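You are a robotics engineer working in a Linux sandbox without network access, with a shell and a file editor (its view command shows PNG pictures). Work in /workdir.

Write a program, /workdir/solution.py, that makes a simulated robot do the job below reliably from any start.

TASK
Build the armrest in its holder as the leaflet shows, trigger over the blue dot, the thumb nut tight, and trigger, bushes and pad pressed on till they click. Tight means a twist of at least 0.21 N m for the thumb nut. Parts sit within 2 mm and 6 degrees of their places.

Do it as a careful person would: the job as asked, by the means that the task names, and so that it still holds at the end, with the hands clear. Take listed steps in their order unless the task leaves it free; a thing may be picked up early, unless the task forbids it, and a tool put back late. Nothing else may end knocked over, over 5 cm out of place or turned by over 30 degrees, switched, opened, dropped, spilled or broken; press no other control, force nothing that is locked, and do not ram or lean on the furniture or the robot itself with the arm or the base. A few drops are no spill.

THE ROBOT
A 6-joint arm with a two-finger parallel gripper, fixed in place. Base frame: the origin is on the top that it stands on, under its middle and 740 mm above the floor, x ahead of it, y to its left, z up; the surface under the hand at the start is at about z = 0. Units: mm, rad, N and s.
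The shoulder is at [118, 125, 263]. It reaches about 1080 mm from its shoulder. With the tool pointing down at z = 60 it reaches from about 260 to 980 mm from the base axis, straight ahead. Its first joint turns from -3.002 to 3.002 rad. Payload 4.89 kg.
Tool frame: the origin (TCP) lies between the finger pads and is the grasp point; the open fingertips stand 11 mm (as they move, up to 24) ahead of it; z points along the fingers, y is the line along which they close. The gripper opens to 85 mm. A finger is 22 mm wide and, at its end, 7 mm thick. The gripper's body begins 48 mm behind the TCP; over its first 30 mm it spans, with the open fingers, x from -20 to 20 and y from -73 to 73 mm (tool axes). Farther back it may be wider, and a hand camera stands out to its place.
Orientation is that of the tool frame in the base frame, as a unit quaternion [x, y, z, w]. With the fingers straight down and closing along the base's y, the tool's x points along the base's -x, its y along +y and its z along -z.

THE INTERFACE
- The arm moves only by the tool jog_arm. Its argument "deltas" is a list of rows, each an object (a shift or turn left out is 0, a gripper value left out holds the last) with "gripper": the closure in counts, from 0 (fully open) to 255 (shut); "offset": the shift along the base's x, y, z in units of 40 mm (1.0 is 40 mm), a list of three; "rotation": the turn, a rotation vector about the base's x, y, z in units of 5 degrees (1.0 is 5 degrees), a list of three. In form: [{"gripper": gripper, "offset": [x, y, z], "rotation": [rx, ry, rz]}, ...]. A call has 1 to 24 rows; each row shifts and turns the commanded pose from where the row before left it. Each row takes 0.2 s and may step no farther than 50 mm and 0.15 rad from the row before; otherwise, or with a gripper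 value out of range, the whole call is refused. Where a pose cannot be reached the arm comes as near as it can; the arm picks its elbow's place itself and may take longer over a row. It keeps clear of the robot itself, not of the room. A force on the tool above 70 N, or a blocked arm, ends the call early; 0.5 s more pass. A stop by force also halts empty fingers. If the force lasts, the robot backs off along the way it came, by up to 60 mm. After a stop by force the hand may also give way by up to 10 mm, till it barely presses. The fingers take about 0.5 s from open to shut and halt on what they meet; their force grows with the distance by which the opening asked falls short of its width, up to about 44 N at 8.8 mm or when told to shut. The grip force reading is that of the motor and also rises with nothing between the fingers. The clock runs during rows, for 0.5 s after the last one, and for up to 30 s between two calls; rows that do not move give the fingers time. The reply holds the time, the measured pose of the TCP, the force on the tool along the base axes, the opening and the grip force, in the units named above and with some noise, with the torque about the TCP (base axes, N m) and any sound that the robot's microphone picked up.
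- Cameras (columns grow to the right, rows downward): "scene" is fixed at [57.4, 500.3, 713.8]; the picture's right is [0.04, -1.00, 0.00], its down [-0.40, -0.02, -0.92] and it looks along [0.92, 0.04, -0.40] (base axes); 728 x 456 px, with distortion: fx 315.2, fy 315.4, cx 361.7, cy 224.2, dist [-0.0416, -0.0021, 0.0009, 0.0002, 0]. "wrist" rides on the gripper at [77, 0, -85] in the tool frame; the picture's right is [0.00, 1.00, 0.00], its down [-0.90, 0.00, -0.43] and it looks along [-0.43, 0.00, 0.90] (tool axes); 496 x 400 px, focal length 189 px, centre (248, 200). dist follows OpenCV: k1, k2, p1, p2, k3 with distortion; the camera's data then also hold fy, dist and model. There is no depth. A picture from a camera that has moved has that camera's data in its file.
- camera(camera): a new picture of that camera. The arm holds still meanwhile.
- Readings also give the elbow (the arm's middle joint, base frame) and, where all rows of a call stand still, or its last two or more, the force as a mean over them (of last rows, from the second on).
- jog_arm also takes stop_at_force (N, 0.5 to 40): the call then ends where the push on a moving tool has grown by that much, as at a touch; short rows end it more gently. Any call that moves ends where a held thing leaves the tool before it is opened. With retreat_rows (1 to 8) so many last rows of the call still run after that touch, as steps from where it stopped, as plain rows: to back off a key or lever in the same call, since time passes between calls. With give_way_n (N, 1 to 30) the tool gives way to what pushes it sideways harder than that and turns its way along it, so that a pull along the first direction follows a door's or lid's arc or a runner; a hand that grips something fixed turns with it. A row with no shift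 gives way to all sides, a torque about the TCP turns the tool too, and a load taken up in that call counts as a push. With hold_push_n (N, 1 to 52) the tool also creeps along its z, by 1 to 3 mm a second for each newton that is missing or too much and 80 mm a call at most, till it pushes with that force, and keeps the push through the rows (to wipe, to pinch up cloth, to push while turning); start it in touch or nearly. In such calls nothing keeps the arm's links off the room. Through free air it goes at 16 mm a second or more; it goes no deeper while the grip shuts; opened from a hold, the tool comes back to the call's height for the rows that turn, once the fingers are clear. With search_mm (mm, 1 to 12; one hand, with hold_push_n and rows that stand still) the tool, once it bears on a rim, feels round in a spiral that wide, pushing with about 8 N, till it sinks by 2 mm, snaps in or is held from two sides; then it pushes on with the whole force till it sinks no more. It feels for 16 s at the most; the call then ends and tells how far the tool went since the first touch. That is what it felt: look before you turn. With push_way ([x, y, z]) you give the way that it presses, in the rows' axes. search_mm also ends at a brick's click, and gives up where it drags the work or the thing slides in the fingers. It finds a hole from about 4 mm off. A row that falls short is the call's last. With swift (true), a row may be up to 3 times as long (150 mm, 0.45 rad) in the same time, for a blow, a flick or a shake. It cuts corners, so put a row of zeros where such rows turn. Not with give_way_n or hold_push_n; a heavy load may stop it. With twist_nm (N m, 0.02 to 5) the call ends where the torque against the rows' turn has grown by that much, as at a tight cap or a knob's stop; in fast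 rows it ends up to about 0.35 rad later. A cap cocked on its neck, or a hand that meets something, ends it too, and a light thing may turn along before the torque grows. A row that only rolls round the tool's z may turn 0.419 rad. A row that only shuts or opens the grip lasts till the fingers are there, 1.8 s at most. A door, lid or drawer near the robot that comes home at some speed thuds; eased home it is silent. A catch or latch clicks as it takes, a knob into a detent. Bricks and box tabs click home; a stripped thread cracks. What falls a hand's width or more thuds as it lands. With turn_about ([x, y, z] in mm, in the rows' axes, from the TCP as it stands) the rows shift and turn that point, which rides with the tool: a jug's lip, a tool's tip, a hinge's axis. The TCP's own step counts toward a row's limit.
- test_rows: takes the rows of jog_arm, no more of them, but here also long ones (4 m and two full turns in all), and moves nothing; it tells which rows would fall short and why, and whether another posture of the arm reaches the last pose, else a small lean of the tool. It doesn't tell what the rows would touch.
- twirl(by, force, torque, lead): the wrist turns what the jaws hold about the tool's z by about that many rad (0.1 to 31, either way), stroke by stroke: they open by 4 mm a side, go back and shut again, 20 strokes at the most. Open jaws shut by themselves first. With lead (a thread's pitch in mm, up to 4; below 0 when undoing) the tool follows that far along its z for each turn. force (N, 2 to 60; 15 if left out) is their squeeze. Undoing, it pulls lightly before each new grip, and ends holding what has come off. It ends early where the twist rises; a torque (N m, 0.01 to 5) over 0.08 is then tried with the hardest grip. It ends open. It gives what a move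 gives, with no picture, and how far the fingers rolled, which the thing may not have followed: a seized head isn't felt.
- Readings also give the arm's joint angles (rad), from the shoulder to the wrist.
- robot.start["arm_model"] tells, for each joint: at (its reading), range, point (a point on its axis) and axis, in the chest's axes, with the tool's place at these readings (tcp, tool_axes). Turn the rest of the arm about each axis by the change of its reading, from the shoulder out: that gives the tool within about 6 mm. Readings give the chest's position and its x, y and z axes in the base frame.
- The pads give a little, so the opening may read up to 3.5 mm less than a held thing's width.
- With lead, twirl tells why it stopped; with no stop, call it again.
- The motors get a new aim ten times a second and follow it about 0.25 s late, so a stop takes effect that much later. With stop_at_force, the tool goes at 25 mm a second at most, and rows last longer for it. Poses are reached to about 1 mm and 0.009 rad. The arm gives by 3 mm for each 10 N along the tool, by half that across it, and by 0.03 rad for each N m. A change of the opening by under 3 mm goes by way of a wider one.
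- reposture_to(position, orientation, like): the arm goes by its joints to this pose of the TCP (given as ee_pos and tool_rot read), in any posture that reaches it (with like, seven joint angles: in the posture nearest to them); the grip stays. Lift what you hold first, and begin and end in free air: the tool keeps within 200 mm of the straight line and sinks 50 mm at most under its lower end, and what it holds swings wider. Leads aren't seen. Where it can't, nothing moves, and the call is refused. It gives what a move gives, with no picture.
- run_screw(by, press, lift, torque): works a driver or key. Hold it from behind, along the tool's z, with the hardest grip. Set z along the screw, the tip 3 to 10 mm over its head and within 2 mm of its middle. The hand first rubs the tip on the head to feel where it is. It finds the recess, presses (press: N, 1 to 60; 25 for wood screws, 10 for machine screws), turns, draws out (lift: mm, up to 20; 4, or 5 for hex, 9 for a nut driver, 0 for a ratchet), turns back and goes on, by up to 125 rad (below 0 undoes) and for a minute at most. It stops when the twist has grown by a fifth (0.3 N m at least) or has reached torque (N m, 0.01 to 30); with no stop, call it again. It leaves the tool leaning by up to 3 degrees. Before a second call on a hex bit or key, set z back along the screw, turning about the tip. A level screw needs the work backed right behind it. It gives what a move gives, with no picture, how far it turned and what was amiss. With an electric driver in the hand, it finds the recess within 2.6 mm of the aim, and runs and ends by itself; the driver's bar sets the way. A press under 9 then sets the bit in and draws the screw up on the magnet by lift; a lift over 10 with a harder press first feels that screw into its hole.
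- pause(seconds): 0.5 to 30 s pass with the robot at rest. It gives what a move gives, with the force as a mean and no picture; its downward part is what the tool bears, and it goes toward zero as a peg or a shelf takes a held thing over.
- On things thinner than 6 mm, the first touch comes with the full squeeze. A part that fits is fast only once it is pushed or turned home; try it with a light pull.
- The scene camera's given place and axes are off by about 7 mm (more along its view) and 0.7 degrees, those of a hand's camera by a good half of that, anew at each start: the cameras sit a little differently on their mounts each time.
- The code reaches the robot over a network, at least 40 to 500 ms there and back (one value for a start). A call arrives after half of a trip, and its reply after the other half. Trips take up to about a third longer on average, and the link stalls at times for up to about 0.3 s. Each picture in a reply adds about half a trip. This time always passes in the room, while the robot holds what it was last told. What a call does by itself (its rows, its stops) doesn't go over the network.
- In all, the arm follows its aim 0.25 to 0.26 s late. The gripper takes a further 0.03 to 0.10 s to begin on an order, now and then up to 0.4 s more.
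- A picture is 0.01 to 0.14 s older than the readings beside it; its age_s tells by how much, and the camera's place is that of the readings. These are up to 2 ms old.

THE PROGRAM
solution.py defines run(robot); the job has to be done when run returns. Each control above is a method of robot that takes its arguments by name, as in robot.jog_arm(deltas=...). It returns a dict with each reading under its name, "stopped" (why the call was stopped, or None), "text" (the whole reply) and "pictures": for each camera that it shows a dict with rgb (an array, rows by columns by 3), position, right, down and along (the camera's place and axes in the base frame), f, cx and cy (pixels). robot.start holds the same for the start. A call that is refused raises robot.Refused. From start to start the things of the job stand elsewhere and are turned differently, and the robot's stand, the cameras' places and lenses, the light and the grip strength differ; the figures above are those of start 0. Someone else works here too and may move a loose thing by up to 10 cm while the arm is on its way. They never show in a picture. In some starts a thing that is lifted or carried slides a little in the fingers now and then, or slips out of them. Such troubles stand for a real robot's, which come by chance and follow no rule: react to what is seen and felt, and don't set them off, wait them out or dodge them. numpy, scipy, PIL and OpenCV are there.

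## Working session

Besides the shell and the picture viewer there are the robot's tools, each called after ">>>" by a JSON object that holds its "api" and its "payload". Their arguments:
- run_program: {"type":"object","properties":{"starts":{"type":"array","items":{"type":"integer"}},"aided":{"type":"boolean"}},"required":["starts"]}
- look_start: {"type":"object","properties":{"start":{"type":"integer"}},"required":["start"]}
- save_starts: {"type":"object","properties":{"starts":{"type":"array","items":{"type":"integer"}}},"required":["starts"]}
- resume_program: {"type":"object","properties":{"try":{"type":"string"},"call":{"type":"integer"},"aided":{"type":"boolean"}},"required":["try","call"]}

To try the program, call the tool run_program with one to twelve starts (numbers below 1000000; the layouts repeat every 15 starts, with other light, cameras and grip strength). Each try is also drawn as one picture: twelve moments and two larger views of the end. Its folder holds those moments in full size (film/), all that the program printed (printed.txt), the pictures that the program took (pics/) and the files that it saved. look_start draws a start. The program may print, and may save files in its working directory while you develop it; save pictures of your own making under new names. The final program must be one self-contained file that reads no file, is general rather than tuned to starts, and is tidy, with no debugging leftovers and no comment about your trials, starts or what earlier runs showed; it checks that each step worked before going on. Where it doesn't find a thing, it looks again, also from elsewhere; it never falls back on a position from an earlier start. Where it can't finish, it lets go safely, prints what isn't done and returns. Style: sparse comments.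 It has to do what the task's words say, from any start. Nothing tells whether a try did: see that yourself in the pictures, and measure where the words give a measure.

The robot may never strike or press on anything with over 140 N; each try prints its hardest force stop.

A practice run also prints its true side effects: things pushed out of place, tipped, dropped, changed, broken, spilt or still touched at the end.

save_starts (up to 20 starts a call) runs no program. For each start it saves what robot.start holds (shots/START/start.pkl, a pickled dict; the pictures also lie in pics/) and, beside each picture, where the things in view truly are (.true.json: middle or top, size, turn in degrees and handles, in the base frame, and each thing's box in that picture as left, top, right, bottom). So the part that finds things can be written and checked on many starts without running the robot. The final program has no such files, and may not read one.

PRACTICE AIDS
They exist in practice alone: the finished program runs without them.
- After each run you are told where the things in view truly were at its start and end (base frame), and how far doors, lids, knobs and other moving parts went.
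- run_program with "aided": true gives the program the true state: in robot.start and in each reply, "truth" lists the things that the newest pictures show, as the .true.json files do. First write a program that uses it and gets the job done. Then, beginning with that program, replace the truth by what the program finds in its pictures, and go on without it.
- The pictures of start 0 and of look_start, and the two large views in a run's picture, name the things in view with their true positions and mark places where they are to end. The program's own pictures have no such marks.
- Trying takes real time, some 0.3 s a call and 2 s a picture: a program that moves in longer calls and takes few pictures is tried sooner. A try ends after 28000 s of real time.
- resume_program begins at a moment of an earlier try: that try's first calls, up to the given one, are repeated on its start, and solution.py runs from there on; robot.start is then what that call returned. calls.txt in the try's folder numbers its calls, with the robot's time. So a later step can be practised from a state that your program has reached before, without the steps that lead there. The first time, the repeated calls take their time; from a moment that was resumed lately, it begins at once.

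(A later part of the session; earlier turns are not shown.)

View /workdir/v/a.png

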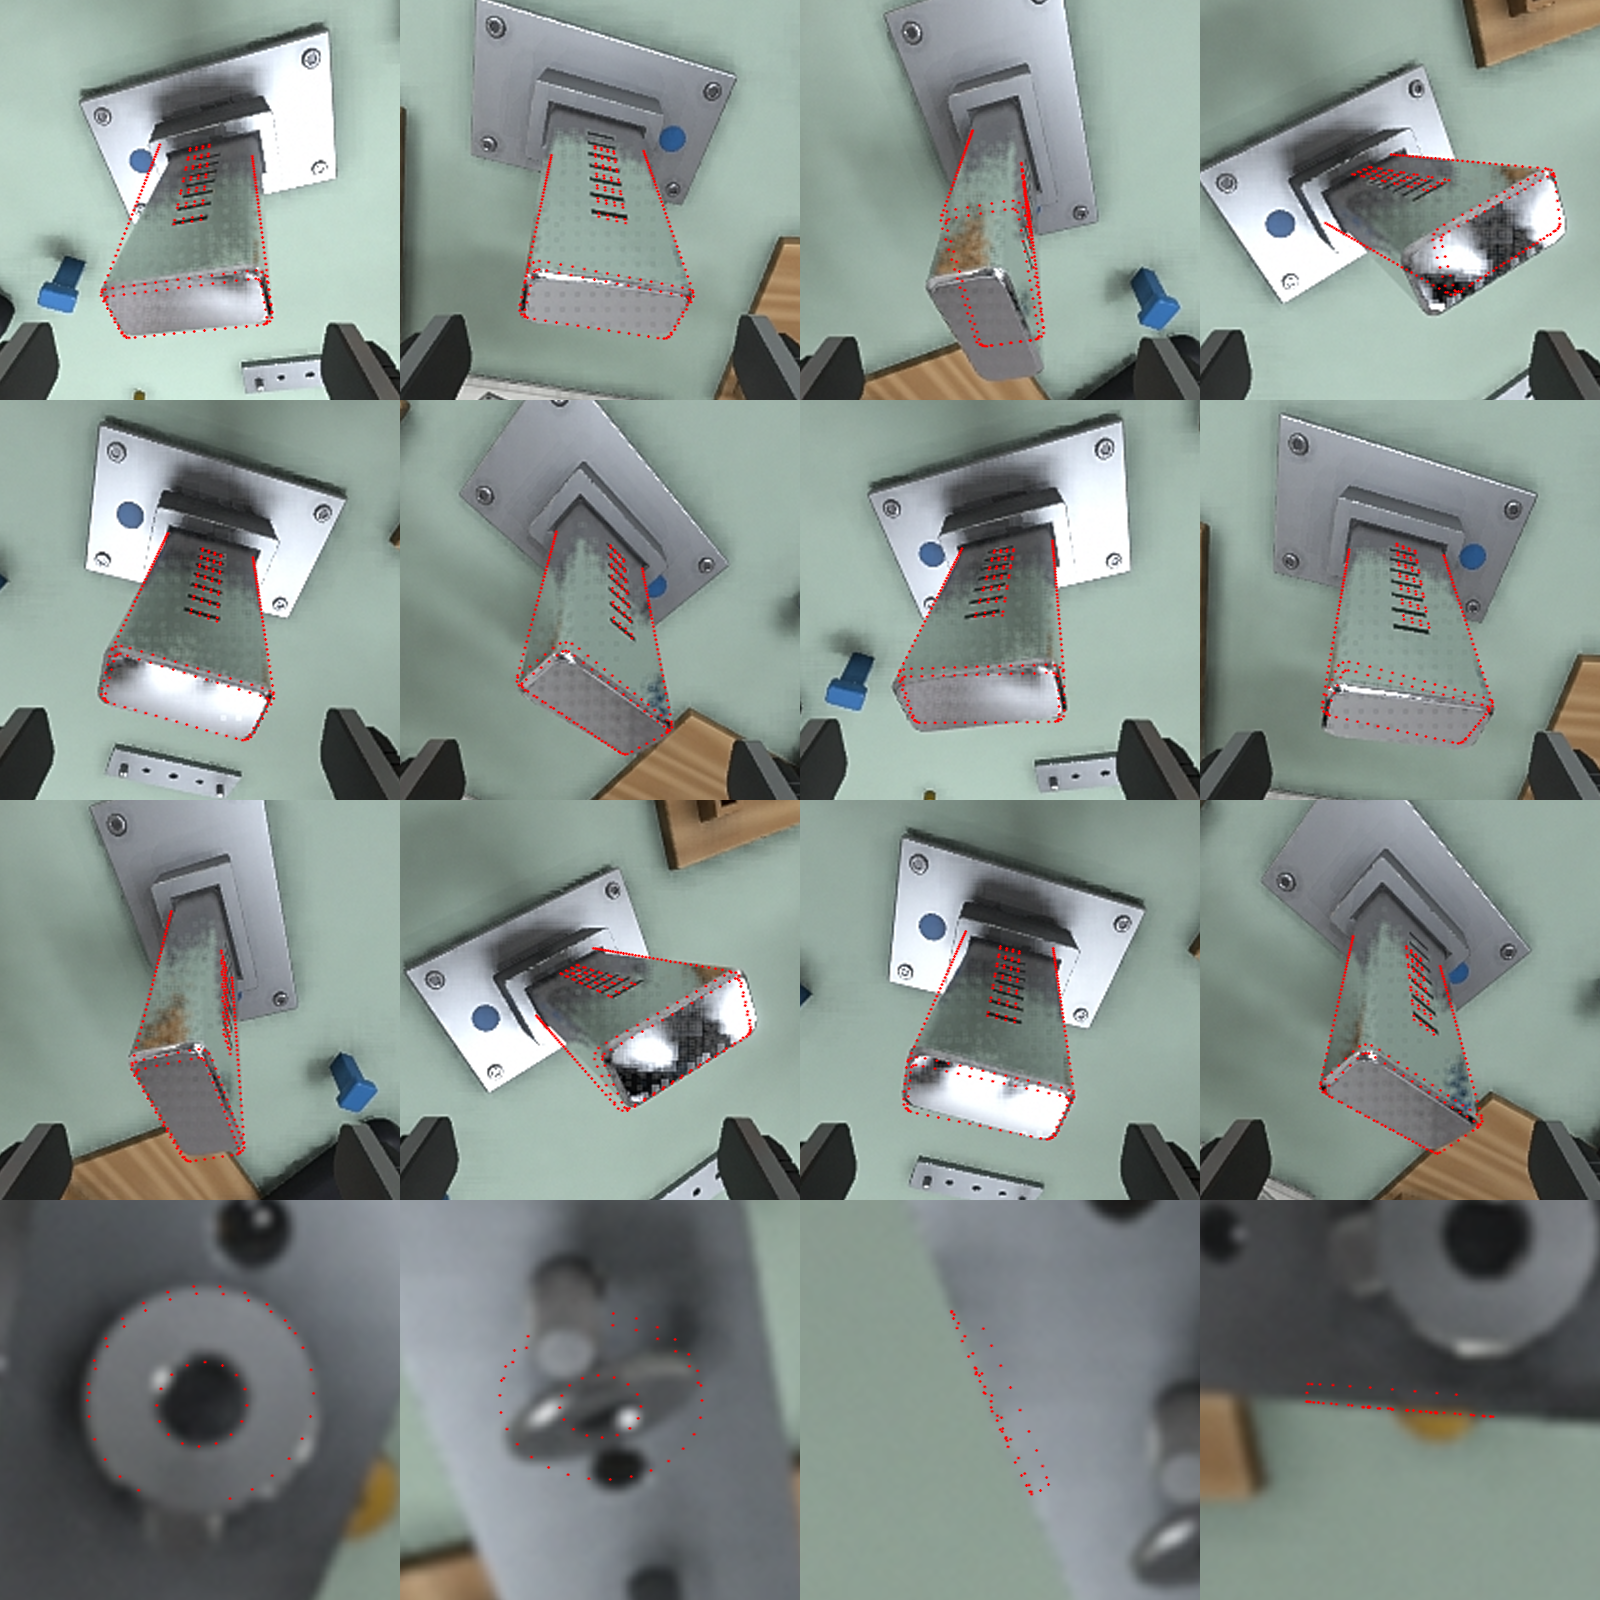

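```bash
cd /workdir && wc -l src/*.py && cat src/h_worker.py
```

```text
   194 src/a_geometry.py
   199 src/b_parts.py
   227 src/c_arm.py
   259 src/d_vision.py
   339 src/e_find.py
   258 src/f_plan.py
   293 src/g_grips.py
   370 src/h_worker.py
   298 src/i_job.py
  2437 total


# ---------------------------------------------------------------- looking and handling

TALLEST_PART = 135.0
SURVEY_ORDER = [LEAFLET, CARTON, TIN, PAD, SLEEVE, HOLDER, PLATE, COLUMN,
                RING, BUSH, BUSH, NUT, TRIGGER, PLUNGER, PLUNGER, WASHER]


class Worker:
    def __init__(self, robot):
        self.robot, self.arm = robot, Arm(robot)
        self.room, self.lens = Room(), Lens()
        self.load = self.plan = None
        self.lost_at = {}

    def go(self, goal):
        path = plan_path(self.room, self.arm.tool, goal, self.arm.width, self.load)
        if path is None:
            raise Setback("there is no clear way for the arm")
        if not self.arm.run(self.arm.rows_through(path)):
            self.check_grip()
            raise Setback("the arm was stopped on its way: " + self.arm.stopped)
        self.check_grip()

    def rise(self, height):
        q = raised(self.arm.tool, height)
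        if self.arm.place[2] < height and q is not None:
            self.go(arm_chain(q)[0])

    def look(self):
        return View(self.arm.picture(), self.lens, self.arm.width)

    def look_from(self, tools):
        views = []
        for tool in tools:
            try:
                self.go(tool)
            except Setback:
                if self.arm.stopped:
                    self.arm.relax()
                continue
            views.append(self.look())
            self.watch(views[-1:], STRAYS)
        return views

    def look_around(self, target, distance, count):
        if self.arm.counts:
            self.open_wide()
        views = []
        for _ in range(2):
            rays = [unit(view.eye - target) for view in views]
            views += self.look_from(plan_views(self.room, self.arm.tool, target, distance, count - len(views),
                                               self.arm.width, rays))
            if len(views) == count:
                break
            distance += 60
        if len(views) < 2:
            raise Setback("there is no room to look")
        return views

    def open_wide(self):
        for back in (0, 20, 45):
            tool = backed(self.arm.tool, back)
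            if self.room.hand_gap(tool[None], WIDE)[0] > 6:
                self.arm.counts = 0
                self.arm.move(tool, step=20)
                return

    def tour(self, points, height, farthest, count, inset=-50.0):
        room = self.room
        return self.look_from(plan_survey(room, self.arm.tool, points, height, farthest, count, self.arm.width, inset))

    def overview(self):
        """Finds the table and the walls from high up."""
        arm, room, first = self.arm, self.room, self.robot.start["pictures"]
        views = [View(first["wrist"], self.lens, arm.width), View(first["scene"], Lens(), None)]
        room.table, room.unknown_below = Table(views), 270.0
        spots = room.table.grid(40.0)
        awkward = np.abs(norm(spots - SHOULDER * X) - 560) + 2 * np.maximum(0, 280 - room.table.inset(spots))
        arm.shift(Z * max(0, 330 - arm.place[2]))
        arm.shift(spots[awkward.argmin()] + 400 * Z - arm.place)
        views.append(self.look())
        room.table = Table(views)
        room.walls = room.table.walls(views)
        high = views[2:] + self.tour(room.table.grid(50.0), 580, 1300, 4, inset=110.0)
        room.table = Table(high if len(high) > 2 else views)
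        room.walls = room.table.walls(high if len(high) > 2 else views)
        return high

    def clutter(self, views):
        """The places on the table that no picture shows to be bare."""
        room = self.room
        spots = room.table.grid(20.0)
        spots = spots[(room.table.inset(spots) > 70) & (norm(spots) < 1200)]
        seen = [seen_at(view, ndimage.binary_erosion(view.green, np.ones((7, 7))), spots) for view in views]
        spots = spots[~np.any([green & shown for green, shown in seen], 0)]
        for thing in room.things + [room.stand]:
            spots = spots[thing.distance(spots + Z * (70 if thing is room.stand else 1)) > 15]
        return spots

    def survey(self):
        """Finds all that stands on the table, and learns how the hand camera really sits."""
        room, doubtful = self.room, []

        def enter(finder, kind):
            thing, merit = finder.search(kind)
            if merit > LIKELY:
                room.things.append(thing)
                finder.explain(thing)
                if merit < SURE and kind in PARTS:
                    doubtful.append(thing)

        views = self.overview()
        enter(Finder(views, room), LEAFLET)
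        room.unknown_below = TALLEST_PART
        views += self.tour(self.clutter(views), 265, 560, 11)
        for kind in BOARDS:
            enter(Finder(views, room), kind)
            fit(room.loose(BOARDS), views, (10, 6, 4, 3, 2, 2), LEVEL, room.things, self.lens)
        room.things = room.loose(BOARDS)
        finder = Finder(views, room)
        for kind in SURVEY_ORDER:
            enter(finder, kind)
        holder = room.one(HOLDER) or self.seek(HOLDER)
        room.unknown_below = 0.0
        close = self.look_around(holder.middle, 190, 4)
        fit([holder] + room.loose(BOARDS), views + close, (5, 3, 2, 2), LEVEL, room.things, self.lens)
        self.watch(close, PARTS)
        for thing in room.loose():
            if thing in doubtful or holder.distance(thing.corners, 70.0).min() < 60:
                if not self.recognise(thing, self.look_at(thing)) and thing in doubtful:
                    room.things.remove(thing)
        return close

    def watch(self, views, kinds, skip=None):
        """Keeps the places of loose things up to date with what new pictures show of them."""
        room = self.room
        for thing in room.loose(kinds):
            near = [view for view in views if norm(view.eye - thing.middle) < min(650, 25 * thing.shape.radius)]
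            found, total = edge_tally(thing, near, room.things)
            if thing is skip or total < 25 or found > 0.55 * total:
                continue
            first = thing.pose
            if len(near) > 1 and thing.kind in PARTS:
                fit_lying(thing, near, reaches_for(thing, near), room.things)
            else:
                fit([thing], near, (8, 5, 3, 2), LEVEL, room.things)
            if edge_support(thing, near, room.things) > max(0.4, found / total + 0.05):
                continue
            thing.pose = first
            if found < 0.2 * total:
                moved, merit = Finder(near, room, [thing]).search(thing.kind, thing.middle, 130, 3)
                if merit > SURE + 0.1:
                    thing.pose = moved.pose

    def look_at(self, thing, count=2):
        return self.look_around(thing.middle, 115 + 0.6 * thing.shape.radius, count)

    def recognise(self, thing, views):
        """Fits a thing to close pictures, however it lies there, and tells whether it is in them."""
        finder, kind = Finder(views, self.room, [thing]), thing.kind
        found = [finder.judge(kind, thing.pose), finder.search(kind, thing.middle, 15 + 0.3 * kind.shape.radius, 4)]
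        if max(merit for _, merit in found) < SURE + 0.1:
            found.append(finder.search(kind, thing.middle, 140))
        best, merit = max(found, key=lambda entry: entry[1])
        if merit > SURE:
            thing.pose = best.pose @ kind.flip if kind in TWO_FACED and best.up @ thing.up < -0.5 else best.pose
        return merit > SURE

    def study(self, thing):
        """Takes close pictures of a loose part to learn its exact pose, and returns them."""
        for _ in range(3):
            last = thing.middle
            views = self.look_at(thing)
            self.watch(views, PARTS, thing)
            if not self.recognise(thing, views):
                self.lose(thing, last)
                break
            if norm(thing.middle - last) < 30:
                return views
        raise Setback(f"the {thing.kind.name} is not where it was")

    def lose(self, thing, place):
        self.room.things.remove(thing)
        self.lost_at[thing.kind] = place * [1, 1, 0]

    def seek(self, kind):
        """Looks for a thing where it was last, then round there, then all over the table."""
        room, place = self.room, self.lost_at.get(kind)
        floor = min(TALLEST_PART, 25 + 2 * kind.shape.radius)
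        spots = room.table.grid(40.0)
        rounds = [(spots[norm(spots) < 1200], 14)]
        if place is not None:
            rounds = [(None, 3), (spots[norm(spots - place) < 300], 6)] + rounds
        for points, count in rounds:
            self.rise(floor + 90)
            room.unknown_below = floor
            try:
                views = self.look_around(place, floor + 190, count) if points is None else self.tour(points, 265, 560, count)
            finally:
                room.unknown_below = 0.0
            finder = Finder(views, room)
            for _ in range(3):
                thing, merit = finder.search(kind)
                if merit < LIKELY:
                    break
                room.things.append(thing)
                if self.recognise(thing, self.look_at(thing)):
                    self.lost_at.pop(kind, None)
                    return thing
                room.things.remove(thing)
                finder.explain(thing)
        raise Setback(f"the {kind.name} is not to be found")

    def take(self, thing, plan, views):
        """Grips a part, after a last look at it."""
        arm, room, grip = self.arm, self.room, plan.grip
        thing.pose = plan.start
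        thing.grips_tried.append(grip)
        self.go(backed(thing.pose @ grip.pose, 35))
        arm.open_to(plan.opening)
        view = self.look()
        found, total = edge_tally(thing, [view], room.things)
        if total > 25 and found < 0.15 * total:
            raise Setback(f"the {thing.kind.name} has moved")
        fit([thing], views + [view], (2.5, 2), stiffness([2, 2, 0.1], [0.1, 0.1, 2]), room.things)
        tool = thing.pose @ grip.pose
        arm.move(backed(tool, 30), rest=1)
        arm.move(backed(tool, 2), step=5, stop_at_force=6)
        if norm(arm.place - tool[:3, 3]) > 4.5:
            arm.move(backed(tool, 35), step=12)
            raise Setback(f"the fingers met something on the way to the {thing.kind.name}")
        arm.settle(tool)
        if np.ptp(thing.corners[:, 2]) < 5 and room.hand_gap(tool[None], grip.width, [thing])[0] < 1.5:
            arm.open_to(grip.width + 6)
            arm.rest(4, hold_push_n=4)
        held = grip.squared(inverse(arm.tool) @ thing.pose)
        arm.open_to(0)
        arm.rest(2)
        if not -4.5 < arm.width - grip.width < 2.5 + 0.02 * grip.width:
            arm.open_to(plan.opening)
            arm.move(backed(tool, 35), step=12)
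            raise Setback(f"the fingers missed the {thing.kind.name}")
        self.load, self.plan = (thing, held), plan

    def comes_free(self, height):
        """Lifts the held part, but puts it back if it is fast on the armrest, whose weight then tells."""
        arm, thing, start = self.arm, self.load[0], self.arm.tool
        on_armrest = thing.middle[2] > 100
        lifted = arm.shift(height * Z, step=8, stop_at_force=20)
        self.check_grip()
        if not on_armrest or lifted and arm.rest(4) and -arm.force[2] < WEIGHTS.get(thing.kind, 0.3) + 1:
            return True
        arm.move(start, step=4, stop_at_force=10)
        self.check_grip()
        return False

    def lift(self):
        if not self.comes_free(25.0):
            self.let_go()
            raise Setback("a part is stuck in the wrong place")

    def check_grip(self):
        if self.load:
            thing, held = self.load
            thing.pose = self.arm.tool @ held
            if "left the tool" in (self.arm.stopped or "") or self.arm.width < 0.5 * self.plan.grip.width:
                self.load = None
                self.lose(thing, thing.middle)
                raise Setback(f"the {thing.kind.name} slipped out of the fingers")

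    def check_load(self):
        """Sees how the part now sits between the fingers; it may have slid down or swung."""
        self.check_grip()
        (thing, held), view = self.load, self.look()
        closing = view.tool[:3, 1]
        across = unit(np.cross(closing, Z))
        axes = np.column_stack([across, closing, np.cross(across, closing)])
        first, found = view.tool @ held, []
        pivot = apply(first, self.plan.grip.point)

        def attempt(slide, swing, shifts, turns):
            thing.pose = shifted(turned(first, closing * swing * DEG, pivot), -Z * slide)
            fit([thing], [view], (4, 3, 2), stiffness(shifts, turns, axes), self.room.things)
            doubt = 0.06 * (shifts[2] > 1) + 0.003 * abs(slide) + 0.002 * abs(swing)
            found.append((edge_support(thing, [view], self.room.things) - doubt, thing.pose))

        attempt(0, 0, [0.3, 0.1, 0.3], [0.2, 1, 0.3])
        for slide in (-4, 3, 7, 11, 16)[thing.kind is PAD:]:
            attempt(slide, 0, [0.3, 0.1, 3], [0.2, 1, 0.3])
        if max(merit for merit, _ in found) < 0.36:
            for slide, swing in itertools.product((0, 6, 13), (-50, -35, -22, -12, -5, 5, 12, 22, 35, 50)):
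                attempt(slide, swing, [2, 0.1, 3], [0.2, 5, 0.3])
        thing.pose = max(found, key=lambda entry: entry[0])[1]
        if norm(thing.corners - apply(first, thing.shape.corners)).max() < 2.2:
            thing.pose = found[0][1]
        self.load = thing, inverse(view.tool) @ thing.pose
        return view

    def holds_at(self, goal):
        """Whether the held part is close to a pose, whatever its height."""
        thing = self.load[0]
        off = norm((thing.corners - apply(goal, thing.shape.corners))[:, :2]).max()
        return off < 8 and norm(turn_of(thing.pose[:3, :3] @ goal[:3, :3].T)) < 7 * DEG

    def carry(self, goal):
        """Brings the held part to a pose, and returns a picture of it there."""
        for _ in range(3):
            self.go(goal @ inverse(self.load[1]))
            view = self.check_load()
            if self.holds_at(goal):
                return view
        raise Setback(f"the {self.load[0].kind.name} does not stay put in the fingers")

    def let_go(self):
        arm, (thing, held) = self.arm, self.load
        arm.relax()
        thing.pose, self.load = arm.tool @ held, None
        arm.open_to(self.plan.release)
        arm.move(backed(arm.tool, 35), step=12)

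    def put_down(self, goal):
        self.carry(shifted(goal, HOVER * Z))
        self.arm.move(shifted(goal, 12 * Z) @ inverse(self.load[1]), rest=1)
        self.arm.shift(-15 * Z, step=3, stop_at_force=4)
        self.check_grip()
        thing = self.load[0]
        self.let_go()
        if thing.kind in SLABS and thing.up[2] > 0.2:
            thing.pose = tipped_over(thing)
        thing.moves += 1
        thing.grips_tried.clear()

    def set_aside(self, thing, views=None, depth=0):
        """Puts a part down in the open, or works toward that; tells whether anything could be done."""
        views = views or self.study(thing)
        plan = plan_aside(self.room, thing)
        if plan is None:
            return (self.clear_way(thing, thing.middle, lambda room: plan_aside(room, thing), depth)
                    or self.push(thing, plan_drag(self.room, thing))
                    or self.clear_way(thing, thing.middle, lambda room: plan_drag(room, thing), depth)
                    or self.push(thing, plan_sweep(self.room, thing)))
        self.take(thing, plan, views)
        self.lift()
        self.put_down(plan.goal)
        return True

    def push(self, thing, ends):
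        """Moves a part with the shut fingers, which go between these two poses."""
        arm = self.arm
        if ends:
            arm.open_to(0)
            self.go(shifted(ends[0], 20 * Z))
            arm.move(ends[0], step=3, stop_at_force=2)
            arm.move(ends[1], step=5, stop_at_force=25 if thing.kind in WEIGHTS else 8)
            thing.pose = shifted(thing.pose, 0.5 * (arm.place - ends[0][:3, 3]) * [1, 1, 0])
            thing.grips_tried.clear()
            arm.relax()
            arm.shift(45 * Z, step=12, stop_at_force=8)
        return bool(ends)

    def clear_way(self, thing, place, planner, depth=0):
        """Sets aside the part near this place without which there would be a plan, if there is one."""
        near = [other for other in self.room.loose() if other is not thing and other.distance(place[None], 200.0) < 130]
        near.sort(key=lambda other: other.distance(place[None], 200.0)[0])
        for gone in [[other] for other in near] + [near] if near and depth < 2 else []:
            if planner(self.room.changed(without=gone)):
                return self.set_aside(gone[0], depth=depth + 1)
        return False
```

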